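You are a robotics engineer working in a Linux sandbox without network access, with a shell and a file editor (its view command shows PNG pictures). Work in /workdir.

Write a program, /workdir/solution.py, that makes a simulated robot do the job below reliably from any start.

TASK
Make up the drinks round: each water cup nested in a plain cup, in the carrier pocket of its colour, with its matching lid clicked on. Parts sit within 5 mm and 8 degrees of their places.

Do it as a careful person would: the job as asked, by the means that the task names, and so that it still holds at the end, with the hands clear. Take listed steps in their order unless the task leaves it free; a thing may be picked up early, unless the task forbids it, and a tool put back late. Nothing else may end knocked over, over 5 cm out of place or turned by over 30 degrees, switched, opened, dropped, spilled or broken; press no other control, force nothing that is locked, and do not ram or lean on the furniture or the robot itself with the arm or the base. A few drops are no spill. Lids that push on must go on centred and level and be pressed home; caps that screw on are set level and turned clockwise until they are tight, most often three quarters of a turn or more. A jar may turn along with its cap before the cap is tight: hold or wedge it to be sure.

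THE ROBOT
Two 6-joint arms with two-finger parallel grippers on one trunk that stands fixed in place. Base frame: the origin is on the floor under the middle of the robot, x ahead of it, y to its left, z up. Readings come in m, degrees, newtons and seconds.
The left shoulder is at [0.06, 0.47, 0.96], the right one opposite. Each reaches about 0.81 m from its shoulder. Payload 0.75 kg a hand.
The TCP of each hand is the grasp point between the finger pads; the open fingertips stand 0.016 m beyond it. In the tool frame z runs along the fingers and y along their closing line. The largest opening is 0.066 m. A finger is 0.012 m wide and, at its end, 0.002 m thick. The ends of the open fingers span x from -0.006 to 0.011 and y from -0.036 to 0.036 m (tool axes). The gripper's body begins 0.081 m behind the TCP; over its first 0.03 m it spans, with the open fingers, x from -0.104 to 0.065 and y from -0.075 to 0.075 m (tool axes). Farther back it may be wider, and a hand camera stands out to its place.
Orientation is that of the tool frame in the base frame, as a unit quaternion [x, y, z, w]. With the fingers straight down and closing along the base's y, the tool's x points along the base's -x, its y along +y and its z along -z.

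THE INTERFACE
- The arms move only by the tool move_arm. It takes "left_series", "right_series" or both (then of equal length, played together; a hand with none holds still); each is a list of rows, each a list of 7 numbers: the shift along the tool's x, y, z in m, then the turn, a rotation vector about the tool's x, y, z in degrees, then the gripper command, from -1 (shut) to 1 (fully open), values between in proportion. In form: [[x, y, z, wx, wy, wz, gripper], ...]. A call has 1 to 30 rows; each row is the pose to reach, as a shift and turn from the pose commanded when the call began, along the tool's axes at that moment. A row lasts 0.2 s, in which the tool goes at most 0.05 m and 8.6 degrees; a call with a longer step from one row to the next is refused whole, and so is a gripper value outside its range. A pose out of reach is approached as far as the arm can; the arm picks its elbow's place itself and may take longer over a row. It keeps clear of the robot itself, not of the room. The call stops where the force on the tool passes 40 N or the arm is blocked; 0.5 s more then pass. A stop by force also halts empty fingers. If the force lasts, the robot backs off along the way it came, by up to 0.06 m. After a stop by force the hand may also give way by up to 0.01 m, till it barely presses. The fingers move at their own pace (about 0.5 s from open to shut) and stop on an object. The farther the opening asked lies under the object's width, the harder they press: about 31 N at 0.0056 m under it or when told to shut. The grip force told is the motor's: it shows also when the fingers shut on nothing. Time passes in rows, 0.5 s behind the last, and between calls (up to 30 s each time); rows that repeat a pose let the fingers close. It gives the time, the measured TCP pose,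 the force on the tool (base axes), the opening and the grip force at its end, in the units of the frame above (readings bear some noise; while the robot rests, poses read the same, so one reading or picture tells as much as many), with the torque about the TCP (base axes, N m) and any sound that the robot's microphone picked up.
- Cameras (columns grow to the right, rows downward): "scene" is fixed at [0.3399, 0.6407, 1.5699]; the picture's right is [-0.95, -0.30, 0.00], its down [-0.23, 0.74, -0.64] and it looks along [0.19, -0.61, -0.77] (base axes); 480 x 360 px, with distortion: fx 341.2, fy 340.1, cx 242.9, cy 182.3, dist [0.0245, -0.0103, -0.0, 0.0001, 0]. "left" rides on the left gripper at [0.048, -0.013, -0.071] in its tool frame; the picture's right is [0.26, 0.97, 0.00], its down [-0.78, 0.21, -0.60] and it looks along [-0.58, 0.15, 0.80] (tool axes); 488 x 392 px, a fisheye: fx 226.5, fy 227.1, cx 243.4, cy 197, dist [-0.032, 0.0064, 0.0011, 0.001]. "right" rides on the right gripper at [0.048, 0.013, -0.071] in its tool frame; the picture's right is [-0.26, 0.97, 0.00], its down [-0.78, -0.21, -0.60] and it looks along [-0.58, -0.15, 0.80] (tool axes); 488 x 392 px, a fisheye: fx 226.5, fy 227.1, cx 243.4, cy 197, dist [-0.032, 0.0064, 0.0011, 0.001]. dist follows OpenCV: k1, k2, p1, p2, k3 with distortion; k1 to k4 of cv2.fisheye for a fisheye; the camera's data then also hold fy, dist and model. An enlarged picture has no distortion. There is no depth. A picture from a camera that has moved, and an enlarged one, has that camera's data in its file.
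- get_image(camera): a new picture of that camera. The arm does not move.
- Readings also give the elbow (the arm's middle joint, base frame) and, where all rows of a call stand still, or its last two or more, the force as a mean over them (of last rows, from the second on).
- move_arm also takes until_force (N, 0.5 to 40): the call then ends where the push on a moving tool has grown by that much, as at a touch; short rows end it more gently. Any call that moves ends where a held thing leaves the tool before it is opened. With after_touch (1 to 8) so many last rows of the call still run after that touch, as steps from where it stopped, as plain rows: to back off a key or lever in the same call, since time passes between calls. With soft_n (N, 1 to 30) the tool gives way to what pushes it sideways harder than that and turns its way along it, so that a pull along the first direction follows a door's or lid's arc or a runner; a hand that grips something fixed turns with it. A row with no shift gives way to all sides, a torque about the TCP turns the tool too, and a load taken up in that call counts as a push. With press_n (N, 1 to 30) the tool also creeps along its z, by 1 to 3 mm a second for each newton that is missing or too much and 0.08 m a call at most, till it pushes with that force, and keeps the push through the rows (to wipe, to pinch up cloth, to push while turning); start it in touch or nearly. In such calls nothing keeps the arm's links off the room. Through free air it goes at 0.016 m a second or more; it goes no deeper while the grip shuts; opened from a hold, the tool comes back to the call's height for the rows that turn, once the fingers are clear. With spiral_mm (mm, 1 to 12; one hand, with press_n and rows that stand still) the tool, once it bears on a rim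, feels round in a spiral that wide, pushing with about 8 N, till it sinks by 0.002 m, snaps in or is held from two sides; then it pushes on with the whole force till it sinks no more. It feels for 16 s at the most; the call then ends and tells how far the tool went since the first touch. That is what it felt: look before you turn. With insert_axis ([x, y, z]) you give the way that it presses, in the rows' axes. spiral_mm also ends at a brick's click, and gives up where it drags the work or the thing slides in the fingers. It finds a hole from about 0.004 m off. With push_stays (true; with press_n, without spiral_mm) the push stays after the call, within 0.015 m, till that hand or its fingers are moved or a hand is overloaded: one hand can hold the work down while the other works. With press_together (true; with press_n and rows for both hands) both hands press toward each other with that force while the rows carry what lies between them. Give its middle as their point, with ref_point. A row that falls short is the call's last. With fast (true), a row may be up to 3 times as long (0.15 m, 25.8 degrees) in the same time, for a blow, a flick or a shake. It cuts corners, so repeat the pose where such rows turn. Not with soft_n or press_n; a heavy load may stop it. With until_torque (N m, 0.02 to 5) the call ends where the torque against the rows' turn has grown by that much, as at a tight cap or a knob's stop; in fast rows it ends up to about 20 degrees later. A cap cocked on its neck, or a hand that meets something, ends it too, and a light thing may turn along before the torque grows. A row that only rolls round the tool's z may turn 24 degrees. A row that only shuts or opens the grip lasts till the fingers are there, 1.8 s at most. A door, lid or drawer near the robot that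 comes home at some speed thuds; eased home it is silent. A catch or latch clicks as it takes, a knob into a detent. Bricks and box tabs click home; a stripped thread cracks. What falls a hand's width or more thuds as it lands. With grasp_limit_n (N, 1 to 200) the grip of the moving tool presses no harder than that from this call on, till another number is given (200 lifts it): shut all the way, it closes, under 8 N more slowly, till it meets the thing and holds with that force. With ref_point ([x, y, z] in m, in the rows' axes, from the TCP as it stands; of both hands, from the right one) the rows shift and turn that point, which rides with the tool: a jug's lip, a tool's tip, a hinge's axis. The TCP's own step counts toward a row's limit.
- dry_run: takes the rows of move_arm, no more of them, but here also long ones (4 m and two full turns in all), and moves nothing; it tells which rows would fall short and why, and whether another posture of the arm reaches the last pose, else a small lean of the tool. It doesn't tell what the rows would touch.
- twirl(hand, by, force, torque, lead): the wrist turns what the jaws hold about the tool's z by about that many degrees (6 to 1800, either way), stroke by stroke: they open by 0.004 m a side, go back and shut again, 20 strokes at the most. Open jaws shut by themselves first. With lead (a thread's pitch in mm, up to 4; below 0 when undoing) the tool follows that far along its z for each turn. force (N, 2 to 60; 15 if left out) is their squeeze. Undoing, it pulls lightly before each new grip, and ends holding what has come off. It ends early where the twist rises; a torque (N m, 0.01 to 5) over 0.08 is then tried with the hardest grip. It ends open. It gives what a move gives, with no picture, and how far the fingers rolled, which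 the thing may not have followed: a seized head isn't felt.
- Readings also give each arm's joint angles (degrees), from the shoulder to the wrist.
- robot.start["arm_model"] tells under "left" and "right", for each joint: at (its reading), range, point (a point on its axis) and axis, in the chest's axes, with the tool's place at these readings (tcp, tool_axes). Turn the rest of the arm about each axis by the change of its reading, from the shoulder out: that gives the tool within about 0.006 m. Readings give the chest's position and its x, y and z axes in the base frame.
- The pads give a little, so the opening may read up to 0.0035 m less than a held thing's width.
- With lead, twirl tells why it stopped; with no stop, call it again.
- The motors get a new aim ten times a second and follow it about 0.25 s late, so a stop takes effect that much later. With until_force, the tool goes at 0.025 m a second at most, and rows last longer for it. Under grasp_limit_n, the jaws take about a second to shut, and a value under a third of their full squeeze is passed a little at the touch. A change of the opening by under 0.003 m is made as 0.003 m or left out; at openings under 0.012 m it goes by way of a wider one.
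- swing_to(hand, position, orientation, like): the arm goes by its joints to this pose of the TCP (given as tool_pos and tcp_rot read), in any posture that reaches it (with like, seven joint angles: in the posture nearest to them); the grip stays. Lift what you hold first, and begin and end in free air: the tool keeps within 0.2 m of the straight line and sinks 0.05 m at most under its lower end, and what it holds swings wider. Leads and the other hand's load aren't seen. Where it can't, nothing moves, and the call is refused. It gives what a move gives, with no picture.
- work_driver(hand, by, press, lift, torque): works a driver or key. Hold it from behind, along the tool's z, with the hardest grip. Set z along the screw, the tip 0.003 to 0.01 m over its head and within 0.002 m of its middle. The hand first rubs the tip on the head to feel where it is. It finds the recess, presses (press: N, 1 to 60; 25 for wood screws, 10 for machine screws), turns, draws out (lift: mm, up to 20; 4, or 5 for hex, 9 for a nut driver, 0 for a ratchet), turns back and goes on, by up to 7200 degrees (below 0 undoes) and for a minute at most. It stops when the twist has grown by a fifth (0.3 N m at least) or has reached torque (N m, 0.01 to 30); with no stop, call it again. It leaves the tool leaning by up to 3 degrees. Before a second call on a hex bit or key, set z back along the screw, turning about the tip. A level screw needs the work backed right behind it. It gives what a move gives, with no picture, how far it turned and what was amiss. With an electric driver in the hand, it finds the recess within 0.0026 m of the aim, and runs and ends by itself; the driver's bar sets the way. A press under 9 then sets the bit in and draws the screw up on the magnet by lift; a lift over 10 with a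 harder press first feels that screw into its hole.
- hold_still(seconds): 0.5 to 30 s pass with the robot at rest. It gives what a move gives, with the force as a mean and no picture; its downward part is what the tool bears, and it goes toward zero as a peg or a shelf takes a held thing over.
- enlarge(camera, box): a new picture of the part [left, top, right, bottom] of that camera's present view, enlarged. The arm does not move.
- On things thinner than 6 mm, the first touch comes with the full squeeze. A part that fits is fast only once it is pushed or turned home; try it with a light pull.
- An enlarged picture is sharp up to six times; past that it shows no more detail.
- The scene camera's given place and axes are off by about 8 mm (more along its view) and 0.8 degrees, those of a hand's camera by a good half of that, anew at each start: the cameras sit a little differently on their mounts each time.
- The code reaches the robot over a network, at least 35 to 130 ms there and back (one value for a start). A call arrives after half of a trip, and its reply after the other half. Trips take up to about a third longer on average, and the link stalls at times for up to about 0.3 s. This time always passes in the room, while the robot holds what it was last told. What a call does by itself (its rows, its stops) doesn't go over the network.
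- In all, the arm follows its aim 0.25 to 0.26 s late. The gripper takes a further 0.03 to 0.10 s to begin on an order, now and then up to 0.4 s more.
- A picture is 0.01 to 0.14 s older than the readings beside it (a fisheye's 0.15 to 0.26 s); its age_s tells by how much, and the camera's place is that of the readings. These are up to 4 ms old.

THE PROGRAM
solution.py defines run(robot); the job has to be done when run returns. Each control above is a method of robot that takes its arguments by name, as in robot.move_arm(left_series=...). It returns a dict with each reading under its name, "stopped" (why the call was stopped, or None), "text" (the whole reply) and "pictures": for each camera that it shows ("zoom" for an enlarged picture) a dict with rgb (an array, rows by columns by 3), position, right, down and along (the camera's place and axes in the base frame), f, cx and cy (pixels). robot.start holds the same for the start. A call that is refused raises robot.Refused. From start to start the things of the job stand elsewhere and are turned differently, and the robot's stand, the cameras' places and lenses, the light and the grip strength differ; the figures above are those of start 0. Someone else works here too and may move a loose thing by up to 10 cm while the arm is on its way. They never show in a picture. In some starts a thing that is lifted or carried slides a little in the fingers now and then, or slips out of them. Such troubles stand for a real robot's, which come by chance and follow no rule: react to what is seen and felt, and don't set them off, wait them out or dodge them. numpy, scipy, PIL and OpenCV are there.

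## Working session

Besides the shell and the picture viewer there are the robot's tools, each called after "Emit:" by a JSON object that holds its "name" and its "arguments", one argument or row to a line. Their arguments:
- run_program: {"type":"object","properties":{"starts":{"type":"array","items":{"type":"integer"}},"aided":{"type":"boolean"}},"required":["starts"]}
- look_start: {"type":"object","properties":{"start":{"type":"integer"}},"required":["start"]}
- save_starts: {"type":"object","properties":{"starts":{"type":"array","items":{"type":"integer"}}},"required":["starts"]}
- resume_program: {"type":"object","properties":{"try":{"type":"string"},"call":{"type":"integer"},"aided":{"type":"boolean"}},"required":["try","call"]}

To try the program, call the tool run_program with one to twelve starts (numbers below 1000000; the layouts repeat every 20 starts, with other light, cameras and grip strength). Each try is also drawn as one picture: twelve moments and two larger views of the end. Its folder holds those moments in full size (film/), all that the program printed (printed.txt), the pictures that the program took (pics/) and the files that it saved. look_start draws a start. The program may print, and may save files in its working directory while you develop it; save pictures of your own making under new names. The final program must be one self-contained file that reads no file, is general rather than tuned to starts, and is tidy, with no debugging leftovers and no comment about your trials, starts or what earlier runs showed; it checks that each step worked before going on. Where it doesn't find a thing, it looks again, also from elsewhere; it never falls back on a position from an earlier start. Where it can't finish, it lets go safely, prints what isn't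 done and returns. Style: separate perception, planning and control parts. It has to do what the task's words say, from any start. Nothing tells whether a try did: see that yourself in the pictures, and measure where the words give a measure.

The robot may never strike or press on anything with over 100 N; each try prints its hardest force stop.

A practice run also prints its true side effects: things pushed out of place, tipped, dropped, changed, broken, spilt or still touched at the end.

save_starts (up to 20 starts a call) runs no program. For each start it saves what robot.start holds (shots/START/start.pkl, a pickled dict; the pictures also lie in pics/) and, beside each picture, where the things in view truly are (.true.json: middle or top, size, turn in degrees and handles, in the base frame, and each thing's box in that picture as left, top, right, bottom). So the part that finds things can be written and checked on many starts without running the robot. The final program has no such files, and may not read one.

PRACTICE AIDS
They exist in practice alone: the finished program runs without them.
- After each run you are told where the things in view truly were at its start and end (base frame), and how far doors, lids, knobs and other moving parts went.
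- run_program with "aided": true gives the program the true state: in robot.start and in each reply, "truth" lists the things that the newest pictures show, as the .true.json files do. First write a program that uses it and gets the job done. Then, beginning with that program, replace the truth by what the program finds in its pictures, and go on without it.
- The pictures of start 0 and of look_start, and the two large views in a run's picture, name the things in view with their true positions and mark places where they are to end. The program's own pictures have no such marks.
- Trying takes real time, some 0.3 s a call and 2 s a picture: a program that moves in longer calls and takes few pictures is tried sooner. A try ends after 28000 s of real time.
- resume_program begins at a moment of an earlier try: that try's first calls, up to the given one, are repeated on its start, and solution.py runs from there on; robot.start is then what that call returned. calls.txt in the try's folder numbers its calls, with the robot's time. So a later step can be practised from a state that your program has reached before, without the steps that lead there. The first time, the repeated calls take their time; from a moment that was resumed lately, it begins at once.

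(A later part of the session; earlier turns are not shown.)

```bash
cd /workdir; ls; ls runs | tail -15; ls runs/031_start59; grep -v "stops so far" runs/031_start59/log.txt | cut -c1-220 | head -200
```

```text
dev
pics
runs
shots
solution.py
src
start0
030_start50
030_start53
030_start55
031_start51
031_start52
031_start54
031_start56
031_start57
031_start58
031_start59
031_start60
031_start61
031_start62
031_start70
031_start75
calls.txt
dev.pkl
film
film.png
log.txt
pics
printed.txt
solution.py
STEP at call 0
   #2 r move n11 err [-2.1  1.2 -0.1] [-0.1  0.   0.2] want [-38.09, -47.33, 49.32, -0.03, -13.12, -53.09] miss [0.31, -0.37, 0.3, -0.08, 0.12, 0.09] F [8.7, 3.7, 2.6]
   #4 l move n11 err [-0.5 -1.1 -0.6] [-0.   0.1  0.3] want [-6.06, 15.3, -8.54, -0.03, -30.64, -50.32] miss [0.17, 0.0, 0.08, -0.19, 0.06, 0.48] F [-11.4, 11.2, -3.3]
  #5 LOOK0 l t8 [ 2.2 -5.6  0.9] [-3.2 -0.7  2.2]  C:100 pc:100 gl:100 MISSING 10
   #6 l move n11 err [1.3 0.8 1.3] [ 0.2 -0.  -0.1] want [-29.31, -48.27, 47.21, -2.2, 14.8, -2.44] miss [-0.01, 0.22, -0.42, -0.22, 0.19, -0.08] F [10.1, -4.1, 3.1]
   #7 r move n12 err [-0.5  2.3  0.8] [-0.1  0.1  0.3] want [31.48, 49.46, -48.66, 0.08, -14.84, -0.09] miss [0.26, -0.04, -0.12, -0.07, 0.27, -0.03] F [-9.7, -11.5, -4.2]
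  #8 LOOK1 r t17 [-5.2 -4.2 -2.1] [-0.7  1.5  0.7]  C:100 gl:100 ywc:100 gwc:100 rl:89 bl:100 MISSING 6
   #9 r move n8 err [ 0.5  0.8 -1.6] [ 0.2  0.2 -0.4] want [-16.74, -21.11, 27.59, 0.31, 7.95, 1.18] miss [0.06, 0.26, -0.03, 0.1, -0.05, 0.45] F [8.6, 6.6, 0.3]
  #10 LOOK2 r t21 [ 0.2  0.6 -1.5] [-0.   0.2 -0.3]  gl:100 ywc:91 gwc:97 Nwc:100 rwc:100 MISSING 5
   #11 r move n7 err [ 2.1 -0.5  0.6] [-0.1 -0.3  0.1] want [21.63, 8.16, -11.34, -0.06, 1.4, -0.89] miss [-0.01, 0.21, -0.38, -0.12, -0.11, -0.07] F [-6.6, -9.6, -4.6]
  #12 LOOK3 r t24 [-0.3 -0.   0.9] [ 0.1 -0.1 -0.1]  gl:100 ywc:96 rl:100 bwc:100 rwc:93 MISSING 4
   #13 r move n10 err [-0.1  0.3  1. ] [ 0.  -0.  -0.3] want [-36.62, -36.58, 32.42, 0.05, 3.91, 0.11] miss [0.1, -0.06, -0.14, -0.05, 0.16, 0.39] F [8.0, 3.4, 2.5]
   #14 l move n7 err [-0.3  0.8 -0.2] [ 0.1 -0.3  0.1] want [28.53, 22.19, -13.72, -0.11, -6.59, 1.22] miss [-0.04, -0.21, 0.31, -0.17, -0.36, 0.09] F [-7.8, 7.8, -1.9]
  #15 LOOK4 l t31 [-1.4  0.6 -1. ] [-0.  -0.1  0.1]  bl:100 Nwc:100 pc:100 yl:100 MISSING 2
   #16 l move n7 err [-1.9  0.6  0. ] [-0.2  0.2  0.2] want [-25.43, -2.24, 2.3, 0.15, 0.28, -0.04] miss [-0.17, -0.25, 0.27, 0.16, 0.15, -0.01] F [10.5, -5.0, 0.8]
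  #17 LOOK5 l t34 [ 0.1 -0.2 -1.1] [-0.2  0.1  0.1]  pc:92 bl:100 Nwc:97 pc:100 yl:100 pc:100 MISSING 1
   #18 l move n6 err [-0.8  1.6  1.7] [ 0.1 -0.3  0.4] want [-8.12, -18.34, 17.24, -0.35, 0.78, 0.18] miss [-0.27, -0.45, 0.05, -0.11, 0.07, 0.19] F [10.6, -2.1, 2.1]
  #19 LOOK6 l t37 [ 0.  -0.4  0.1] [ 0.1 -0.  -0. ]  bl:100 pc:98 pc:100 
TAKE left plain cup [604.2 279.6 755. ] pocket 2 tilt 40 cost 4.4
   #20 l move n12 err [ 0.2 -0.5 -0.1] [ 0.1  0.2 -0. ] want [10.25, 49.95, -32.72, -2.53, -48.86, 2.93] miss [0.09, 0.14, -0.33, -0.18, 0.42, 0.15] F [-12.1, 5.1, 1.3]
  #21 LOOK7 l t41 [-1.6 -1.5  0.2] [ 0.1 -0.1  0.1]  C:97 pc:97 pc:100 
   #22 l move n10 err [ 0.6  0.6 -0.3] [0.4 0.  0.1] want [-0.36, 6.62, 2.32, -0.83, -9.1, 0.9] miss [0.15, 0.14, -0.21, -2.03, 0.16, 1.87] F [4.5, -1.6, 3.9]
  #23 LOOK8 l t45 [ 0.1 -0.2  0.1] [-0.  -0.1 -0. ]  C:97 pc:85 pc:100 
  steered z0.779 [ 0.8  0.4 -0.2] [ 0.4 -0.1 -0.1] q [19.9 33.5 93.4 -8.6 13.8  5.4]
   #24 l move n5 err [-0.2  0.5 -0.3] [0.  0.2 0.1] want [-0.11, 2.7, 0.56, -0.15, -3.23, 0.44] miss [-0.03, 0.06, -0.18, -0.11, 0.35, 0.16] F [2.7, -1.7, 4.2]
  #25 LOOK9 l t47 [ 0.3  0.1 -0.3] [-0.1 -0.   0. ]  C:95 pc:80 pc:99 
  steered z0.755 [ 0.2  0.3 -0.5] [-0.1  0.2  0.1] q [19.7 36.3 93.8 -8.9 11.   6. ]
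   #26 fingers 0.055 -> 0.0551 force 1.4 drift [ 0.1  0.6 -0. ]
   #27 ODD {'stopped': 'stopped in row 1 (left hand): the held thing left the tool; the commanded pose is now the measured one'}
   #27 l move n9 err [  0.4   0.2 -85.9] [-0.1 -0.  -0.3] want [0.12, -9.17, -3.11, 3.03, 12.27, -2.82] miss [-0.15, 9.17, 3.05, -2.92, -12.24, 2.83] F [4.0, -1.6, 1.4]
PRINT Setback: the left arm was stopped: stopped in row 1 (left hand): the held thing left the tool; the commanded pose is now the measured one
   #28 l move n9 err [ 3.1 -1.9  9.3] [-0.1 -1.4 -0.1] want [0.12, -9.12, -3.1, 2.97, 12.21, -2.77] miss [0.17, -0.9, 0.17, -0.08, -0.65, 0.14] F [-0.4, -0.2, -7.6]
STEP at call 28
 DELIVER plain cup
   #30 l move n13 err [-0.5 -2.1 -0.4] [-0.1  0.1 -0.2] want [20.9, 28.49, -51.19, 5.42, 23.54, -8.26] miss [0.11, 0.01, 0.01, 0.23, 0.12, -0.13] F [-20.5, 18.0, -1.8]
  #31 LOOK10 l t59 [-0.5  0.2  1.2] [ 0.1  0.2 -0.2] HELD 0.85 sq0.062 [ 0.5  0.8 -0.1] [-0.1  0.  -0. ] C:100 ywc:98 gwc:100 rwc:100 
   #32 l move n8 err [0.  0.2 0.6] [ 0.   0.2 -0.2] want [0.04, 2.21, 4.96, -0.31, -7.56, 0.35] miss [-0.04, 0.15, -0.48, 0.16, 0.5, -0.33] F [4.6, -4.4, 5.2]
  #33 LOOK11 l t62 [-0.2  0.  -0.1] [-0.1 -0.   0. ] HELD 0.90 sq0.060 [-0.1 -0.  -0. ] [0.1 0.1 0. ] C:98 ywc:100 rwc:100 
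  steered z0.795 [-0.2 -0.2  0.4] [ 0.1  0.3 -0.2] q [41.  57.4 44.  -1.1 39.6 -4. ]
   #34 l move n6 err [-0.4  0.7 -0.5] [-0.1 -0.   0.4] want [0.0, 2.25, 1.84, -0.02, -4.36, 0.17] miss [-0.02, -0.12, 0.35, -0.29, -0.26, 0.53] F [6.0, -4.9, 4.4]
   #35 l move n3 err [2.1 0.4 2.1] [ 0.4 -0.5 -0.3] want [0.07, 0.56, -0.24, 0.0, -0.29, -0.1] miss [0.03, 0.01, -0.26, -0.19, -0.21, -0.28] F [-19.4, 16.7, 3.2]
   #36 l move n3 err [-3.1 -1.1 -4.6] [-0.3  0.5 -0.1] want [-0.0, -0.02, 0.26, 0.0, 0.21, 0.55] miss [-0.03, -0.03, 0.75, 0.57, -0.18, -0.36] F [6.2, -6.0, -1.7]
   #37 fingers 0.066 -> 0.0661 force 0.1 drift [0.4 0.5 0.1]
   #38 l move n9 err [-0.8  0.  -5.8] [0.  0.1 0.1] want [-0.0, -5.95, -5.96, -0.24, 11.91, 0.31] miss [0.04, 0.07, 0.92, -0.18, -0.86, 0.24] F [-1.9, 2.1, -7.1]
  #39 LOOK12 l t73 [0.3 0.8 0.2] [ 0.  0. -0.]  C:100 ywc:99 gwc:99 rwc:100 pc:100 
 SEATED plain cup [-1.2 -0.3  0.7] [  -0.3    0.2 -114. ] 1.0 [588.    8.6 759.5]
STEP at call 39
TAKE left plain cup [611.9 391.4 755.2] pocket 3 tilt 28 cost 0.9
   #40 l move n12 err [-3.2  0.2 -5.5] [-0.   0.8  0.1] want [-32.37, -26.59, 42.81, -2.6, -4.68, 4.91] miss [-0.03, 0.33, 0.33, 0.02, 0.11, 0.08] F [15.6, -2.8, -2.5]
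  #41 LOOK13 l t77 [ 0.1 -0.2 -1. ] [-0.1 -0.   0. ]  pc:98 
   #42 l move n10 err [ 1.7 -0.2  1. ] [-0.2 -0.5  0.1] want [0.06, 5.54, 3.36, -0.85, -9.65, 0.8] miss [-0.05, -0.06, 0.04, 0.26, -0.44, -0.07] F [3.7, -0.1, 4.7]
   #43 l move n1 err [ 1.4 -0.5  0.8] [-0.1 -0.3 -0.2] want [0.01, 0.05, -0.03, -0.0, 0.43, -0.4] miss [-0.01, -0.04, 0.01, 0.29, -0.32, -0.4] F [2.2, -1.3, -2.3]
  #44 LOOK14 l t82 [ 0.  -0.1 -0.2] [ 0.  -0.2 -0. ]  pc:98 
  steered z0.779 [ 1.5 -0.7  0.6] [-0.1 -0.5 -0.5] q [ 8.8 33.3 88.4 -4.6 30.6  2.2]
   #45 l move n6 err [ 0.6 -0.3  0.2] [ 0.  -0.3 -0.4] want [0.04, 2.63, 0.53, -0.79, -2.6, 1.13] miss [-0.04, -0.09, 0.22, 0.4, -0.47, -0.78] F [4.4, 0.1, 5.3]
  #46 LOOK15 l t85 [ 0.1 -0.1  0.2] [-0. -0. -0.]  pc:98 
  steered z0.755 [ 0.7 -0.4  0.5] [-0.  -0.3 -0.5] q [ 8.7 35.8 89.1 -5.  27.6  2.5]
   #47 ODD {'stopped': 'stopped in row 8 (left hand): the held thing left the tool; the commanded pose is now the measured one'}
   #47 fingers 0.055 -> 0.0551 force 1.3 drift [ 0.1 -0.  -0.1]
   #48 l move n9 err [-0.9 -0.7 -3.4] [-0.   0.5 -0.1] want [0.01, -8.35, -4.75, 0.84, 13.1, -0.96] miss [0.05, 0.41, -0.14, 0.1, 0.22, -0.11] F [-1.4, 0.0, -6.7]
  #49 LOOK16 l t90 [0.  0.1 0.1] [0.  0.1 0. ] HELD 0.96 sq0.065 [ 1.  -0.7 -0.1] [-0.2 -0.1 -0. ]  
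STEP at call 49
 DELIVER plain cup
   #51 l move n14 err [ 0.9 -0.5 -0.2] [ 0.1 -0.2  0. ] want [26.05, 18.28, -33.45, 2.66, 14.34, -5.84] miss [0.1, 0.09, -0.07, -0.16, -0.18, 0.14] F [-19.1, 13.5, -2.6]
  #52 LOOK17 l t96 [-0.3  0.3  0.5] [-0.   0.1 -0. ] HELD 0.93 sq0.064 [ 0.1 -0.3 -0.2] [-0.3  0.1 -0. ] C:99 ywc:98 pc:99 
   #53 l move n9 err [0.1 0.9 0.7] [-0.1 -0.1  0.1] want [0.07, 2.61, 4.97, -0.34, -7.6, 0.24] miss [-0.12, -0.12, 0.1, 0.16, -0.08, -0.12] F [3.2, -2.4, 5.2]
  #54 LOOK18 l t99 [ 0.2 -0.3 -0.3] [ 0.   0.1 -0. ] HELD 0.89 sq0.064 [-0.2  0.3  0.3] [ 0.4 -0.1  0. ] C:100 pc:95 
  steered z0.795 [0.2 1.  0.7] [ 0.3 -0.1 -0. ] q [34.9 49.  55.7 -2.  47.4 -3.7]
   #55 l move n6 err [ 0.2 -1.3 -0.5] [-0.2 -0.1  0.1] want [-0.02, 2.43, 1.63, 0.4, -3.98, -0.14] miss [0.05, -0.02, 0.18, 0.22, -0.3, 0.06] F [4.1, -4.5, 4.4]
   #56 l move n3 err [1.6 0.8 1.2] [-0.  -0.4 -0.1] want [-0.09, 0.44, -0.0, -0.0, -0.3, -0.48] miss [-0.12, -0.05, -0.02, 0.23, -0.31, -0.37] F [-4.8, 2.4, 2.8]
   #57 fingers 0.066 -> 0.0661 force 0.1 drift [-0.8  0.8 -0.1]
   #58 l move n9 err [-1.3  0.5 -2.1] [ 0.1  0.6 -0. ] want [-0.0, -5.43, -6.5, -0.15, 11.92, 0.23] miss [-0.01, 0.36, -0.44, -0.1, 0.65, -0.02] F [-2.9, 0.4, -7.1]
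  #59 LOOK19 l t108 [-0.3  0.1  0.1] [ 0.  -0.1  0.1]  C:97 ywc:100 pc:99 pc:98 
 SEATED plain cup [ 0.8 -0.   1. ] [  -0.6    0.  -120. ] 0.9844262330817725 [590.7 100.7 759.7]
STEP at call 59
TAKE left plain cup [459.5 383.  755.1] pocket 1 tilt 24 cost 0.7
   #60 l move n14 err [-0.5 -0.5  1. ] [ 0.1  0.2 -0. ] want [-22.0, -42.53, 67.9, -1.27, -21.32, 3.65] miss [0.15, -0.11, -0.14, -0.24, 0.41, 0.26] F [12.4, -3.8, -2.2]
  #61 LOOK20 l t113 [ 0.4 -0.3 -0.2] [-0.1 -0.1 -0. ]  C:100 pc:100 
   #62 l move n11 err [1.7 0.6 2.1] [ 0.  -0.1  0.1] want [-0.15, 8.42, 4.56, -0.49, -13.08, 0.54] miss [-0.09, -0.1, -0.39, 0.04, 0.42, -0.06] F [1.9, -1.7, 6.1]
   #63 l move n1 err [ 0.8  0.5 -0.1] [ 0.1 -0.1  0.2] want [0.08, 0.1, 0.39, -0.0, -0.42, 0.0] miss [0.03, 0.11, -0.13, -0.54, -0.03, 0.71] F [3.0, 0.1, 6.4]
  #64 LOOK21 l t118 [-0.1 -0.2  0.1] [ 0.  -0.1 -0. ]  pc:99 
  steered z0.779 [1.  0.2 0. ] [ 0.1 -0.2  0.1] q [ 12.8  12.6 122.7  -4.2  21.3   0.8]
   #65 l move n6 err [0.8 0.8 0.9] [ 0.2 -0.2  0.1] want [-0.07, 3.53, 0.94, 0.17, -4.29, -0.25] miss [0.02, -0.1, -0.01, -0.78, -0.08, 0.8] F [3.0, -0.3, 6.1]
  #66 LOOK22 l t121 [-0.  -0.1 -0.2] [ 0.1 -0.  -0. ]  pc:99 
  steered z0.755 [0.8 0.7 0.7] [ 0.2 -0.2  0.1] q [ 12.7  16.1 123.7  -4.8  17.    1.4]
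   #67 ODD {'stopped': 'stopped in row 8 (left hand): the held thing left the tool; the commanded pose is now the measured one'}
   #67 fingers 0.055 -> 0.0551 force 1.3 drift [-0.8 -0.7 -0.3]
   #68 l move n9 err [-2.7 -0.9 -3.4] [-0.3  0.7 -0.2] want [0.01, -11.9, -5.35, 0.75, 17.25, -0.78] miss [-0.07, 0.32, 0.13, 0.61, 0.25, -0.63] F [-0.9, -0.5, -8.0]
  #69 LOOK23 l t126 [0.1 0.2 0.2] [-0.   0.1  0. ] HELD 0.91 sq0.064 [1.2 0.  0.3] [ 0.2 -0.7  0. ] C:100 
STEP at call 69
 DELIVER plain cup
   #71 l move n17 err [ 0.2  0.7 -1.5] [-0.1  0.  -0.1] want [33.79, 43.32, -71.65, 1.34, 28.23, -3.05] miss [-0.13, 0.14, 0.01, 0.21, -0.12, -0.32] F [-13.9, 15.0, -3.0]
  #72 LOOK24 l t132 [-0.6 -0.1  0.2] [-0.1  0.2  0. ] HELD 0.94 sq0.067 [-0.1 -0.1  0. ] [-0.1 -0.  -0. ] C:96 gl:100 bwc:92 pc:97 pc:99 
   #73 l move n9 err [ 0.2 -0.6 -0.5] [-0.1  0.2 -0.1] want [0.2, 2.28, 5.33, -0.43, -7.77, 0.47] miss [0.01, 0.33, -0.57, 0.15, 0.47, -0.14] F [4.6, -3.4, 4.7]
  #74 LOOK25 l t135 [ 0.2  0.  -0.1] [ 0.1 -0.  -0. ] HELD 0.93 sq0.065 [-0.   0.1  0. ] [0. 0. 0.] C:99 gl:100 pc:70 
  steered z0.795 [ 0.5 -0.7 -0.6] [-0.   0.2 -0.2] q [46.4 50.6 51.6 -1.3 55.5 -3.9]
   #75 l move n6 err [ 0.2 -0.5  0.3] [-0.1  0.1 -0.1] want [-0.03, 1.78, 2.59, -0.05, -4.55, 0.06] miss [0.0, 0.18, -0.43, 0.15, 0.41, -0.16] F [3.8, -4.3, 4.3]
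   #76 l move n3 err [-0.6 -1.  -1.3] [ 0.  -0.1 -0.3] want [-0.03, 0.22, 0.65, -0.01, -1.02, -0.18] miss [0.06, -0.2, 0.7, 0.12, -0.64, -0.29] F [5.7, -6.1, 4.0]
   #77 fingers 0.066 -> 0.0661 force 0.0 drift [-0.6  0.  -1. ]
   #78 l move n9 err [-1.  -0.5 -1. ] [-0.1  0.1 -0.1] want [-0.0, -5.09, -7.64, -0.19, 12.73, 0.33] miss [0.0, -0.18, 0.52, 0.12, -0.26, -0.09] F [-1.3, 2.0, -6.8]
  #79 LOOK26 l t145 [-0.1  0.8 -0. ] [-0.1  0.   0.1]  C:96 gl:100 ywc:97 bwc:90 pc:99 pc:96 pc:100 
 SEATED plain cup [-0.6 -0.7  0.5] [  -0.2   -0.5 -126. ] 1.0 [496.6   9.3 759.4]
STEP at call 79
TAKE left plain cup [369.4 274.6 755.1] pocket 0 tilt 16 cost 0.0
   #80 l move n15 err [-0.4  1.3 -1.9] [0.2 0.2 0.2] want [-13.22, -46.7, 73.02, -2.84, -19.07, 6.65] miss [-0.03, 0.27, 0.04, -0.36, -0.09, 0.35] F [10.1, -7.1, -0.8]
  #81 LOOK27 l t150 [ 0.3 -0.3  0.1] [-0.  -0.1 -0.1]  C:97 rl:100 bl:100 pc:100 yl:99 pc:78 
   #82 l move n11 err [ 0.3 -0.   0.1] [ 0.2 -0.4  0.4] want [0.03, 8.04, 4.89, -0.37, -13.01, 0.62] miss [0.2, -0.16, 0.31, -0.7, -0.5, 1.13] F [2.3, -1.5, 5.1]
  #83 LOOK28 l t153 [ 0.2 -0.4 -0. ] [ 0.1  0.1 -0.1]  C:85 bl:100 pc:100 pc:86 
  steered z0.779 [ 0.5 -0.3  0. ] [ 0.2 -0.3  0.3] q [ 33.4   8.8 126.4  -5.4  29.4   4.4]
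   #84 l move n6 err [-0.4  1.5  0.4] [ 0.1 -0.2 -0.2] want [-0.28, 3.75, 0.89, 0.39, -4.38, -0.72] miss [-0.25, -0.2, 0.25, 0.11, -0.24, -0.56] F [1.6, -1.6, 4.8]
   #85 l move n1 err [ 1.8 -0.5  1.7] [ 0.1 -0.2 -0.1] want [0.22, 0.2, -0.25, -0.0, 0.24, 0.31] miss [0.12, -0.11, -0.28, -0.12, 0.22, 0.12] F [-9.6, 6.2, 0.7]
   #86 l move n1 err [ 0.7  0.3 -0.1] [ 0.1 -0.1  0.2] want [-0.09, 0.11, 0.28, 0.0, -0.21, 0.17] miss [0.07, 0.04, -0.0, -0.46, -0.17, 0.68] F [3.1, -0.9, 4.1]
  #87 LOOK29 l t159 [ 0.  -0.  -0.1] [ 0.1 -0.1  0. ]  C:86 pc:97 pc:94 
  steered z0.755 [ 0.8  0.3 -0.2] [ 0.2 -0.2  0.3] q [ 33.2  12.5 127.2  -5.4  24.8   4.4]
   #88 ODD {'stopped': 'stopped in row 8 (left hand): the held thing left the tool; the commanded pose is now the measured one'}
   #88 fingers 0.055 -> 0.0547 force 1.3 drift [0.7 0.7 0.1]
   #89 l move n9 err [-1.4  1.2 -1.7] [0.2 0.2 0.1] want [0.01, -12.06, -5.94, 1.38, 17.98, -1.59] miss [-0.03, 0.11, 0.21, -0.35, -0.07, 0.29] F [-0.2, 0.1, -7.7]
  #90 LOOK30 l t165 [0.1 0.1 0.5] [-0.1  0.   0. ] HELD 0.94 sq0.070 [1.1 0.4 0.2] [-0.1 -0.2  0. ] C:97 rl:100 bl:100 yl:100 pc:77 
STEP at call 90
 DELIVER plain cup
   #92 l move n12 err [ 0.6 -0.6  1.7] [-0.2 -0.   0.2] want [7.17, 36.63, -56.62, 2.2, 19.65, -6.76] miss [-0.01, 0.04, -0.41, 0.15, 0.36, 0.12] F [-14.9, 12.6, -3.3]
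  #93 LOOK31 l t170 [-0.4  0.2 -0.5] [ 0.  0. -0.] HELD 0.84 sq0.068 [ 0.1 -0.  -0. ] [-0.1 -0.1 -0. ] C:99 gl:100 rl:100 pc:98 
   #94 l move n9 err [-0.5 -1.5 -1.1] [-0.   0.1 -0.1] want [0.08, 3.23, 4.43, -0.3, -7.62, 0.02] miss [0.14, 0.08, 0.06, 0.03, -0.02, -0.0] F [3.5, -2.0, 4.8]
   #95 l move n1 err [ 2.1 -1.6  1.7] [-0.  -0.2 -0.1] want [-0.14, -0.08, -0.06, -0.0, 0.02, -0.09] miss [0.15, 0.11, -0.51, 0.01, 0.16, 0.08] F [-4.4, 2.2, -5.7]
   #96 l move n1 err [ 0.7 -0.1 -0.3] [-0.1 -0.1  0.1] want [-0.15, -0.11, 0.51, -0.0, -0.16, -0.1] miss [-0.02, 0.04, 0.02, 0.07, -0.2, 0.03] F [14.1, -13.4, -1.8]
  #97 LOOK32 l t176 [ 0.1 -0.  -0. ] [0.1 0.1 0. ] HELD 0.94 sq0.069 [-0.1  0.1  0.1] [0.2 0.1 0. ] C:100 rl:100 pc:89 
  steered z0.795 [ 0.5  0.  -0.3] [ 0.2 -0.   0. ] q [40.4 40.5 68.9 -2.6 54.9 -3.4]
   #98 l move n6 err [-0.4  1.2  0.3] [0.2 0.2 0.1] want [-0.11, 2.36, 1.87, 0.3, -4.23, -0.22] miss [-0.02, 0.06, -0.22, -0.3, 0.36, 0.25] F [2.4, -2.1, 3.5]
   #99 l move n5 err [-1.1  1.1  0.2] [ 0.   0.2 -0. ] want [0.09, 0.38, 0.42, 0.03, -1.01, 0.64] miss [-0.11, -0.08, 0.07, 0.01, 0.19, -0.13] F [3.7, -2.1, 4.3]
   #100 fingers 0.066 -> 0.0657 force 0.0 drift [-0.3 -0.3 -0.2]
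   #101 l move n9 err [-0.7  0.1 -0.8] [ 0.1  0.3 -0.3] want [0.0, -6.05, -6.36, 0.05, 12.41, -0.08] miss [-0.01, 0.19, -0.24, 0.01, 0.36, -0.32] F [-1.9, 1.2, -8.2]
  #102 LOOK33 l t186 [ 0.3 -0.2  0.4] [-0.1 -0.  -0. ]  C:96 gl:100 rl:100 pc:94 pc:98 pc:97 pc:100 
 SEATED plain cup [-0.1  0.6  0.8] [  -0.3   -0.2 -102. ] 1.0000000000000002 [497.9 102.2 759.6]
STEP at call 102
TAKE right blue water cup [ 362.9 -269.3  755. ] pocket 2 tilt 44 cost 6.0
   #103 l move n13 err [-2.6  0.4 -0.7] [ 0.  -0.3  0.1] want [-24.81, -61.3, 53.22, 0.0, 13.92, 1.99] miss [-0.04, -0.68, 0.68, -0.06, -0.26, 0.06] F [7.7, -2.9, 2.2]
   #104 r move n26 err [-0.2 -1.2 -3.1] [-0.1  0.4 -0.4] want [3.17, 51.62, -27.2, 28.4, 20.24, -143.63] miss [-0.16, 0.45, -0.03, -0.03, -0.2, 0.25] F [-11.1, -2.4, 0.3]
  #105 LOOK34 r t197 [-2.3  0.6 -1. ] [-0.5 -0.1  0. ]  C:100 rl:100 bwc:98 
   #106 r move n10 err [ 0.1 -1.2 -3.4] [-0.4  0.1 -0.2] want [-0.06, 7.07, 1.57, 0.14, -7.39, -4.75] miss [-0.01, 0.34, 0.02, -0.2, -0.48, 0.16] F [1.1, -0.4, 2.9]
  #107 LOOK35 r t200 [-1.   0.3  0.3] [-0.3 -0.3 -0.1]  C:96 gl:100 rl:100 bwc:90 
  steered z0.779 [-0.1 -0.9 -3.1] [-0.7 -0.2 -0.2] q [  18.4   35.1   92.3   28.5   87.  -146.9]
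   #108 r move n5 err [ 0.7  0.7 -1.3] [ 0.3 -0.1  0.2] want [-0.1, 2.94, -0.24, 0.32, -1.76, -1.65] miss [0.01, 0.33, -0.21, 0.14, 0.03, -0.34] F [-8.4, -1.2, 2.6]
  #109 LOOK36 r t203 [-0.2 -0.1  0.2] [-0.2 -0.1 -0. ]  gl:100 rl:100 bwc:95 
  steered z0.755 [ 1.   0.2 -1. ] [ 0.  -0.2  0.2] q [  18.3   38.4   91.9   28.9   85.3 -148.9]
   #110 fingers 0.047 -> 0.0536 force 7.7 drift [ 0.9 -0.5  0.2]
   #111 r move n9 err [-0.8 -0.8 -5.9] [-0.   0.8  0.1] want [-0.0, -9.7, -2.87, 0.16, 11.07, 5.97] miss [0.03, 1.06, -0.34, -0.28, 0.06, 0.06] F [0.1, 0.0, -7.4]
  #112 LOOK37 r t208 [-0.2  0.2  0.2] [0.1 0.1 0. ] HELD 0.97 sq0.107 [ 0.3  0.1 -0. ] [-0.3  0.6 -0. ] C:95 rl:100 
STEP at call 112
 DELIVER blue water cup
   #114 r move n27 err [-2.1 -0.4 -6.5] [-0.2  0.7  0.3] want [24.19, 23.77, -45.66, -29.8, -57.6, 144.55] miss [-0.03, 0.34, 0.27, 0.13, 0.07, -0.53] F [-17.4, -16.4, -1.3]
  #115 LOOK38 r t218 [ 0.1  0.  -1.3] [-0.   0.1  0. ] HELD 0.93 sq0.103 [ 0.4 -0.  -1.2] [ 0.3  0.9 -0. ] C:94 pc:90 pc:97 pc:94 
   #116 r move n1 err [ -4.1   0.8 -11.5] [0.1 1.2 0.3] want [0.01, -0.7, 3.49, -0.39, -4.42, 0.47] miss [-0.02, 0.61, 0.46, 0.47, 0.14, -0.51] F [19.1, 18.1, -3.2]
   #117 r move n3 err [-2.2 -0.5 -7.8] [-0.   0.5 -0.1] want [0.02, -0.61, -0.46, -0.46, -0.14, 0.49] miss [-0.01, 0.33, 0.61, -0.18, -0.39, 0.2] F [0.6, -0.6, -6.7]
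   #118 r move n3 err [-2.1  0.1 -5.8] [ 0.2  0.7 -0.2] want [0.03, -0.33, -0.61, 0.09, 0.4, -0.08] miss [-0.03, 0.39, 0.03, 0.09, 0.27, 0.23] F [0.4, 1.0, -6.9]
   #119 r move n1 err [-1.7 -1.  -4.1] [-0.4  0.6  0.3] want [0.02, -0.39, -0.03, -0.07, -0.28, -0.26] miss [-0.03, 0.3, -0.07, -0.06, 0.35, -0.51] F [2.3, 3.3, -5.2]
   #120 r move n1 err [-0.8 -0.4 -2.8] [0.  0.4 0. ] want [0.04, -0.3, 0.06, 0.0, -0.35, 0.59] miss [-0.06, 0.28, -0.16, 0.15, 0.24, -0.18] F [18.8, 16.4, -3.3]
  #121 LOOK39 r t226 [ 0.1  0.  -0. ] [-0.  0. -0.] HELD 0.91 sq0.103 [-0.  -0.1  0. ] [ 0.  0. -0.] C:96 pc:84 pc:97 pc:94 
  steered z0.830 [-0.6 -0.4 -2.8] [-0.   0.3 -0.1] q [42.5 53.5 46.4 -1.2 34.8  1.8]
   #122 r move n9 err [-0.8  0.3 -2.1] [0.  0.5 0.1] want [0.02, 3.46, 3.06, -0.28, -6.84, 0.31] miss [-0.01, 0.41, -0.65, 0.26, 0.76, -0.29] F [-2.0, -1.9, 3.5]
   #123 r move n3 err [-0.1  0.9 -0.7] [ 0.3 -0.1 -0.1] want [-0.03, 0.03, 0.78, -0.0, -1.34, -0.08] miss [0.03, -0.01, 0.18, 0.12, -0.23, 0.2] F [11.4, 9.7, -0.5]
   #124 fingers 0.066 -> 0.0657 force 0.1 drift [-0.6  1.4  0.4]
   #125 r move n9 err [0.7 0.3 0.6] [ 0.3 -0.1 -0.2] want [0.01, -5.56, -6.06, 0.24, 11.62, -0.28] miss [-0.02, 0.08, -0.21, 0.09, 0.01, 0.24] F [0.2, -0.1, -6.7]
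  #126 LOOK40 r t237 [0.3 0.2 0. ] [-0.  0.  0.]  C:95 pc:93 pc:96 bwc:98 
 SEATED blue water cup [-0.3 -0.9 -0.8] [-0.1 -0.3 66. ] 0.9814849845909659 [589.    8.3 771.7]
STEP at call 126
TAKE right red water cup [ 511.2 -281.   755. ] pocket 3 tilt 16 cost 9.6
   #127 r move n11 err [0.  1.8 0.4] [ 0.4 -0.   0.1] want [-19.75, -32.43, 47.35, 1.11, 13.32, -2.38] miss [-0.01, -0.05, 0.02, 0.49, -0.01, -0.25] F [11.3, 5.5, -2.9]
  #128 LOOK41 r t241 [ 1.1 -0.4 -0.1] [ 0.1  0.  -0.1]  C:100 gl:100 ywc:92 gwc:96 rwc:98 
   #129 r move n12 err [1.9 0.1 1.4] [-0.1 -0.4  0. ] want [0.12, 6.65, 6.04, -0.56, -12.7, 0.15] miss [0.07, -0.12, -0.01, -0.18, -0.31, 0.14] F [1.3, 0.4, 5.3]
   #130 r move n1 err [ 1.  -0.5  0.9] [-0.1 -0.2  0. ] want [-0.03, 0.12, 0.01, 0.01, 0.31, 0.34] miss [0.02, -0.06, -0.06, -0.2, -0.09, 0.12] F [-1.5, -1.4, 2.0]
  #131 LOOK42 r t247 [-0.4 -0.2  0.7] [-0.1  0.1  0. ]  gl:100 ywc:90 gwc:95 rwc:98 
  steered z0.779 [ 0.5 -0.6  1.5] [-0.2 -0.1 -0.3] q [22.9 25.9 96.9  0.6 39.4 -0.4]
   #132 r move n6 err [1.2 0.1 0.5] [ 0.2 -0.3 -0.1] want [-0.07, 2.74, 1.07, 0.47, -3.7, -0.62] miss [-0.12, -0.05, 0.05, 0.39, -0.3, -0.22] F [1.6, 2.3, 4.2]
  #133 LOOK43 r t250 [-0.1 -0.1  0.2] [-0. -0. -0.]  gl:100 ywc:86 gwc:95 rwc:93 
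  steered z0.755 [1.1 0.1 0.6] [ 0.2 -0.3 -0.2] q [22.7 28.6 98.1  1.5 35.4 -1.2]
   #134 fingers 0.047 -> 0.0540 force 6.5 drift [0.1 0.5 0.2]
   #135 r move n10 err [-0.3 -1.3 -1.2] [-0.2  0.1 -0. ] want [-0.0, -9.33, -6.84, -0.22, 16.16, 0.29] miss [-0.06, 0.13, 0.02, -0.22, -0.02, 0.07] F [0.7, 0.8, -7.2]
  #136 LOOK44 r t255 [0.1 0.3 0. ] [ 0.  -0.1  0. ] HELD 0.96 sq0.118 [0.1 0.4 0.6] [-0.3  0.2  0. ] C:100 gl:100 
STEP at call 136
 DELIVER red water cup
   #137 r move n12 err [ 0.3  1.  -0.8] [0.2 0.3 0.2] want [29.63, 0.37, -0.63, -1.44, 0.02, 6.36] miss [-0.04, 0.33, -0.41, 0.38, 0.38, -0.36] F [0.0, -1.7, 0.5]
   #138 r move n14 err [-0.6  1.5  2.1] [0.5 0.1 0. ] want [0.04, 7.67, 6.76, -0.65, -14.73, 0.72] miss [-0.1, -0.26, -0.05, 0.83, 0.4, -0.63] F [1.6, 1.7, 4.2]
  #139 LOOK45 r t264 [-0.3  0.8  0.2] [-0.1 -0.1 -0. ] HELD 0.94 sq0.124 [-0.3  0.2  0.2] [ 0.2  0.1 -0. ] C:96 gl:100 pc:72 pc:94 pc:91 bwc:88 
  steered z0.767 [-1.1  2.4  2.5] [0.6 0.1 0. ] q [52.2 27.5 96.9  0.1 37.7  5.3]
   #140 r move n3 err [3.  1.4 4.4] [ 0.3 -0.8  0.1] want [0.02, 1.7, 0.37, -0.96, -2.17, 0.65] miss [-0.03, -0.52, 0.09, 0.6, -0.41, -0.5] F [0.3, 0.1, 6.2]
   #141 r move n1 err [ 2.7 -0.   1.8] [ 0.3 -0.4 -0.1] want [-0.1, 0.51, -0.08, -0.03, 0.38, -1.05] miss [-0.16, -0.04, -0.23, 0.5, -0.17, -0.39] F [-1.6, -1.5, 6.3]
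   #142 r move n1 err [1.7 0.4 1.3] [ 0.3 -0.3 -0.3] want [0.06, 0.04, 0.23, -0.05, 0.16, -0.84] miss [-0.07, -0.08, -0.08, 0.32, -0.17, 0.01] F [5.1, 6.3, 1.0]
   #143 fingers 0.066 -> 0.0661 force 0.1 drift [-0.3  0.6  0.1]
   #144 r move n10 err [0.  0.2 0.2] [ 0.1 -0.2 -0.1] want [-0.0, -9.17, -6.66, -0.05, 15.83, 0.07] miss [-0.0, -0.16, 0.26, 0.05, -0.31, 0.1] F [-0.1, 0.1, -4.9]
  #145 LOOK46 r t275 [ 0.4  0.1 -0.9] [-0.  -0.2 -0. ]  C:96 gl:100 ywc:90 gwc:99 rl:94 pc:76 pc:99 pc:97 bwc:68 rwc:97 
STEP at call 145
TAKE left red water cup [365.  -80.6 755.1] pocket 3 tilt 28 cost 1.0
   #146 r move n11 err [-0.8 -1.2  3.2] [-0.4 -0.4  0.1] want [-36.6, -44.12, 27.21, -0.27, 24.18, -2.31] miss [0.05, -0.42, -0.24, -0.42, 0.31, -0.06] F [8.5, 2.8, 3.5]
   #147 l move n15 err [-1.9  1.  -1.6] [0.1 0.2 0.2] want [46.06, 65.69, -60.98, -0.63, -22.47, 1.13] miss [-0.05, -0.25, 0.7, -0.13, -0.28, 0.16] F [-9.7, 19.3, -2.2]
  #148 LOOK47 l t283 [ 0.4  0.3 -0.4] [ 0.1 -0.1 -0. ]  C:98 gl:100 ywc:100 pc:97 bwc:81 rwc:92 
   #149 l move n12 err [-1.   0.   0.3] [-0.1  0.2  0.1] want [0.06, 4.86, 6.02, -0.02, -10.94, 0.24] miss [-0.01, -0.05, -0.04, 0.0, 0.32, 0.14] F [1.7, -2.9, 4.2]
  #150 LOOK48 l t287 [ 0.5 -0.2  0.2] [-0.1  0.  -0.1]  C:90 gl:100 ywc:98 gwc:100 rl:100 pc:95 rwc:99 
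  steered z0.779 [-0.5 -0.2  0.4] [-0.1  0.3  0.1] q [61.5 45.7 64.2 -3.4 43.2  0.5]
   #151 l move n6 err [ 0.5  0.8 -0.3] [ 0.1 -0.2 -0.1] want [0.03, 1.97, 1.31, -0.24, -3.54, 0.13] miss [-0.04, -0.01, 0.15, -0.1, -0.34, -0.07] F [2.6, -4.0, 3.5]
  #152 LOOK49 l t290 [ 0.  -0.1  0.4] [ 0.   0.1 -0. ]  C:100 ywc:100 gwc:98 rl:100 pc:100 rwc:94 
```

```bash
cd /workdir; cat src/50_job.py
```

```text
# ======================================================================================
# The job: one transfer after another, each checked before the next begins
# ======================================================================================

# Places at which the carrier is looked for, and places around it at which the parts are.
FIRST_VIEWS = ((0.52, 0.02), (0.50, 0.12), (0.50, -0.1), (0.44, 0.0), (0.60, 0.0), (0.4, 0.15),
               (0.4, -0.15), (0.6, 0.15), (0.6, -0.15))
SURVEY = np.array([(-0.06, -0.28), (-0.15, -0.1), (-0.15, 0.1), (-0.06, 0.28), (-0.14, 0.36),
                   (0.04, 0.18), (0.04, -0.18), (-0.14, -0.36), (0.04, -0.38), (0.0, 0.0),
                   (-0.2, 0.0), (0.04, 0.38)])
AROUND = np.array([(0.0, 0.0), (-0.07, 0.07), (-0.07, -0.07), (0.07, 0.0)])
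# Tolerances across, in height and in lean.
ROUGH = np.array([0.0015, 0.004, 1.5 * DEG])
CLOSE = np.array([0.0012, 0.002, 1.5 * DEG])
EXACT = np.array([0.0008, 0.0015, 1.2 * DEG])
PRESS_FORCES = (2, 5, 8, 11, 14, 18)
MOST_STEPS, MOST_FAILURES = 100, 9  # in all, and for one part


class Job:
    def __init__(self, robot):
        self.troubles = (Setback, robot.Refused)
        self.scene = Scene({hand: Chain(robot.start, hand) for hand in HANDS})
        self.arms = {hand: Arm(robot, hand, self.scene.bodies[hand]) for hand in HANDS}
        self.out = set(HANDS)  # the hands that are not parked
        self.pick = None  # the transfer under way
        self.unfound = []  # the parts that the last survey left missing
        self.failures = np.zeros((len(CORNERS), len(LAYERS) + 1), int)  # by pocket and layer

    @property
    def holder(self):
        return next((arm for arm in self.arms.values() if arm.held), None)

    @property
    def missing(self):
        return self.scene.missing([self.holder.held] if self.holder else [])

    # ---- looking

    def look(self, arm):
        view = arm.view()
        self.scene.begin(view)
        view.aim()
        if arm.held and not self.check_hold(arm, view):
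            raise Setback(f"the {arm.held} is not in the fingers as it should be")
        self.scene.observe(view)

    def check_hold(self, arm, view):
        """Measure how the part lies in the fingers.  Returns whether it shows there."""
        thing = arm.held
        spread = np.r_[[0.003] * 3, 4 * DEG, 4 * DEG, 0.01 * DEG]
        starts = np.outer([0, -0.007, -0.014], UP)
        if not seek_thing(view.picture, thing, spread, self.scene.stacked, starts):
            return False
        if thing.kind == "lid":
            read_sip_hole(view.picture, thing, [])
        arm.grip = thing.pose.inverse() @ view.tool
        return True

    def sight(self, arm, mark):
        """Take a picture, and make sure that the thing `mark` is still where the map has it."""
        self.look(arm)
        if mark is None:
            return
        if mark not in self.scene.located:
            raise Setback(f"the {mark} has moved")
        if mark.match is not None and mark.match < DOUBTFUL:
            self.scene.forget(mark)
            raise Setback(f"the {mark} does not show where it should")

    def look_at(self, hand, place):
        arm = self.use(hand)
        arm.grip = Pose([0, 0, 0])
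        arm.travel(viewpoint(arm.chain, place))
        self.look(arm)

    def find_carrier(self):
        """Line both cameras up by the carrier.  Returns whether that has been done."""
        for hand, body in self.scene.bodies.items():
            for place in FIRST_VIEWS:
                if not body.aligned:
                    self.attempt(self.look_at, hand, place)
        return all(body.aligned for body in self.scene.bodies.values())

    def survey(self, shift=(0, 0)):
        """Look about till every part is on the map, first where parts were last seen."""
        scene = self.scene
        free = [arm for arm in self.arms.values() if not arm.held]
        places = [place[:2] + offset for offset in AROUND for place in scene.vacated[-3:]]
        for place in [*places, *(scene.carrier.pose.p[:2] + SURVEY + shift)]:
            if self.missing:
                arm = min(free, key=lambda arm: np.linalg.norm(arm.chain.shoulder[:2] - place))
                self.look_at(arm.hand, place)
        scene.vacated, self.unfound = [], self.missing

    # ---- moving

    def use(self, hand):
        """Clear the way for one arm."""
        for other in self.out - {hand}:
            self.park(self.arms[other])
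        self.out.add(hand)
        return self.arms[hand]

    def park(self, arm):
        if arm.held:
            tilt = math.acos(-arm.grip.R[2, 2])
        else:
            arm.grip, tilt = Pose([0, 0, 0]), 10 * DEG
        arm.travel(parking(arm.chain, tilt) @ arm.grip.inverse())
        self.out.discard(arm.hand)

    def hover(self, arm, goal):
        """Go over everything else to the place above `goal`."""
        arm.travel(Pose([*goal.p[:2], carrying_height(self.scene)], goal.R))

    def steer(self, arm, mark, goal, height, tolerance):
        """Bring the frame to `height` over `goal()`, which goes by the thing `mark`, and see
        that it is there."""
        for _ in range(4):
            aim = goal().shifted(height * UP)
            arm.settle(aim, tolerance)
            self.sight(arm, mark)
            seen = goal().shifted(height * UP)
            if np.linalg.norm(seen.p - aim.p) > 0.012:
                raise Setback(f"the {mark} has moved")
            if (arm.miss(seen) < 1.3 * tolerance).all():
                return
        if (arm.miss(seen) > 2.5 * tolerance).any():
            raise Setback(f"the {arm.hand} hand does not come to rest over the {mark or 'tray'}")

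    # ---- one transfer

    def take(self, pick):
        arm, thing, scene = self.use(pick.hand), pick.thing, self.scene
        arm.grip, arm.fingers, yaw = pick.grip, open_width(thing), thing.pose.yaw

        def goal():
            return Pose(thing.pose.p).spun(yaw)

        self.hover(arm, goal())
        scene.allow_slide(thing, 0.002)
        self.sight(arm, thing)
        grip = thing.pose.inverse() @ goal() @ pick.grip
        if not Planner(scene, thing, pick.pocket).allows(pick.hand, grip):
            raise Setback(f"the {thing} cannot be taken as planned")
        self.steer(arm, thing, goal, 0.024, ROUGH)
        self.steer(arm, thing, goal, 0, CLOSE)
        arm.set_fingers(*closing(thing))
        if not arm.gripping:
            scene.forget(thing)
            raise Setback(f"the fingers have missed the {thing}")
        pick.origin = goal()
        arm.grip = thing.pose.inverse() @ arm.body.tool(arm.q)[0]
        arm.held, thing.pinch = thing, arm.grip.R[:, 1]
        thing.squeeze = max(0, 1 - (arm.opening + PAD_GIVE) / thing.width)
        scene.remove(thing)
        arm.rise(carrying_height(scene))
        self.look(arm)

    def deliver(self, pick):
        arm, thing, scene = self.use(pick.hand), pick.thing, self.scene
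        placing = Planner(scene, thing, pick.pocket).placing(arm.hand, arm.grip)
        if placing is None:
            self.put_back(pick)
            raise Setback(f"the {thing} cannot be delivered as it is held")
        if placing.spot:
            self.set_down(arm, placing.spot.spun(placing.spin))
            return
        stack = scene.stacks[pick.pocket]
        layer, mark = len(stack), stack[-1] if stack else scene.carrier

        def goal():
            if len(stack) != layer:
                raise Setback(f"the {mark} does not sit in its place")
            return scene.seat(pick.pocket, layer).spun(placing.spin)

        self.hover(arm, goal())
        scene.allow_slide(scene.carrier, 0.002)
        self.sight(arm, mark)
        if thing.kind == "cup":
            self.nest(arm, mark, goal)
        else:
            self.press(arm, mark, goal)
        self.let_go(arm, goal(), stack)
        if thing not in stack:
            raise Setback(f"the {thing} does not sit in its place")

    def nest(self, arm, mark, goal):
        """Lower the held cup into the pocket or the cup `mark`."""
        self.steer(arm, mark, goal, mark.top[2] - goal().p[2] + 0.008, ROUGH)
        down = goal().shifted(release_height(arm.held, arm.grip) * UP)
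        arm.settle(down.shifted(0.005 * UP), ROUGH * [1.2, 0.75, 1])
        arm.lower(down)
        if (arm.miss(down) > 3 * CLOSE * [1.5, 1, 1]).any():
            raise Setback(f"the {arm.held} does not go into the {mark}")

    def press(self, arm, mark, goal):
        """Centre the held lid on the cup `mark`, and press harder and harder till it clicks."""
        clicks = arm.clicks
        outward = unit((goal().p - arm.chain.shoulder) * [1, 1, 0])  # a push draws the hand inward
        for forces in (PRESS_FORCES[:-1], PRESS_FORCES):
            self.steer(arm, mark, goal, 0.009, CLOSE)
            arm.settle(goal().shifted(0.0052 * UP + 0.001 * outward), EXACT)
            centred = arm.q
            for force in (*forces, 0):
                arm.push(centred, force)
                if arm.clicks > clicks:
                    arm.held.clicked = True
                    return
        raise Setback(f"the {arm.held} does not click")

    def set_down(self, arm, spot):
        """Stand the held part on the tray, from where it can be taken by another grip."""
        self.hover(arm, spot)
        self.steer(arm, None, lambda: spot, 0.012, 2 * ROUGH)
        arm.settle(spot, ROUGH * [2, 0.4, 1])
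        self.let_go(arm, spot)

    def put_back(self, pick):
        """Stand the held part where it was taken from."""
        arm = self.use(pick.hand)
        self.hover(arm, pick.origin)
        arm.reach(pick.origin)
        self.let_go(arm, pick.origin)

    def let_go(self, arm, pose, stack=None):
        thing, scene = arm.held, self.scene
        arm.held, thing.pose, thing.pinch = None, pose, np.zeros(3)
        scene.add(thing, scene.ON_TRAY if pose.p[2] < TRAY_Z + 0.002 else scene.IN_CARRIER)
        if stack is not None:
            stack.append(thing)
        arm.set_fingers(open_width(thing))
        arm.rise(carrying_height(scene))
        self.look(arm)

    # ---- the whole round

    def open_pockets(self):
        """The pockets to be filled next: one layer is finished before the next is begun."""
        layers = {pocket: len(stack) for pocket, stack in enumerate(self.scene.stacks)
                  if len(stack) in LAYERS and self.failures[pocket].max() < MOST_FAILURES}
        return [pocket for pocket in layers if layers[pocket] == min(layers.values())]

    def step(self):
        """Do the next thing that is to be done.  Returns False when there is none."""
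        if not self.find_carrier():
            return False
        if self.missing not in ([], self.unfound):
            self.survey()
        if "carrier" in self.missing:
            self.survey((0.04, 0.05))
            return "carrier" not in self.missing
        if self.holder:
            self.deliver(self.pick)
            self.pick = None
            return True
        pockets = self.open_pockets()
        self.pick = next_pick(self.scene, pockets)
        if self.pick:
            self.take(self.pick)
        elif pockets:
            self.failures[pockets] += MOST_FAILURES // 3
            self.survey(0.05 * ring(3)[self.failures[pockets].max() // 3 % 3, :2])
        return bool(pockets)

    def recover(self):
        """After a setback, bring the hands clear, with nothing in them that is not held well."""
        pick, scene = self.pick, self.scene
        for hand in sorted(self.out):
            arm = self.arms[hand]
            if pick and not arm.held and arm.fingers < open_width(pick.thing):
                arm.set_fingers(open_width(pick.thing))
            arm.rise(carrying_height(scene))
            if arm.held and not (arm.gripping or self.check_hold(arm, arm.view())):
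                scene.vacated.append(arm.frame.p)
                arm.held = None
        if pick:
            layer = len(scene.stacks[pick.pocket])
            self.failures[pick.pocket, layer] += 1
            if self.holder and (self.failures[pick.pocket, layer] % 3 == 0
                                or str(pick.thing) != str(scene.next_part(pick.pocket))):
                self.put_back(pick)

    def attempt(self, action, *arguments):
        """Run an action.  Returns its result, or the trouble that ended it."""
        try:
            return action(*arguments)
        except self.troubles as trouble:
            print(f"Setback: {trouble}")
            return trouble

    def carry_out(self):
        outcome = True
        for _ in range(MOST_STEPS):
            outcome = self.attempt(self.recover if isinstance(outcome, Exception) else self.step)
            if outcome is False:
                break
        self.withdraw()
        self.report()

    def withdraw(self):
        """Leave nothing in the hands, and take them away from the work."""
        for _ in range(3):
            self.pick = self.pick if self.holder else None
            if self.holder:
                self.attempt(self.put_back, self.pick)
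            outcomes = [self.attempt(self.recover)]
            outcomes += [self.attempt(self.park, self.arms[hand]) for hand in sorted(self.out)]
            if not self.holder and not any(outcomes):
                return

    def report(self):
        scene = self.scene
        if "carrier" in self.missing:
            print("Not done: the carrier was not found.")
            return
        undone = [f"the {part_of_stack(colour, layer)} of the {colour} pocket"
                  for pocket, (colour, stack) in enumerate(zip(scene.carrier.colour, scene.stacks))
                  for layer in LAYERS
                  if layer >= len(stack) or not scene.sits_in(stack[layer], pocket, layer)]
        print(f"Not done: {', '.join(undone)}." if undone else "The round is made up.")


def run(robot):
    Job(robot).carry_out()
```

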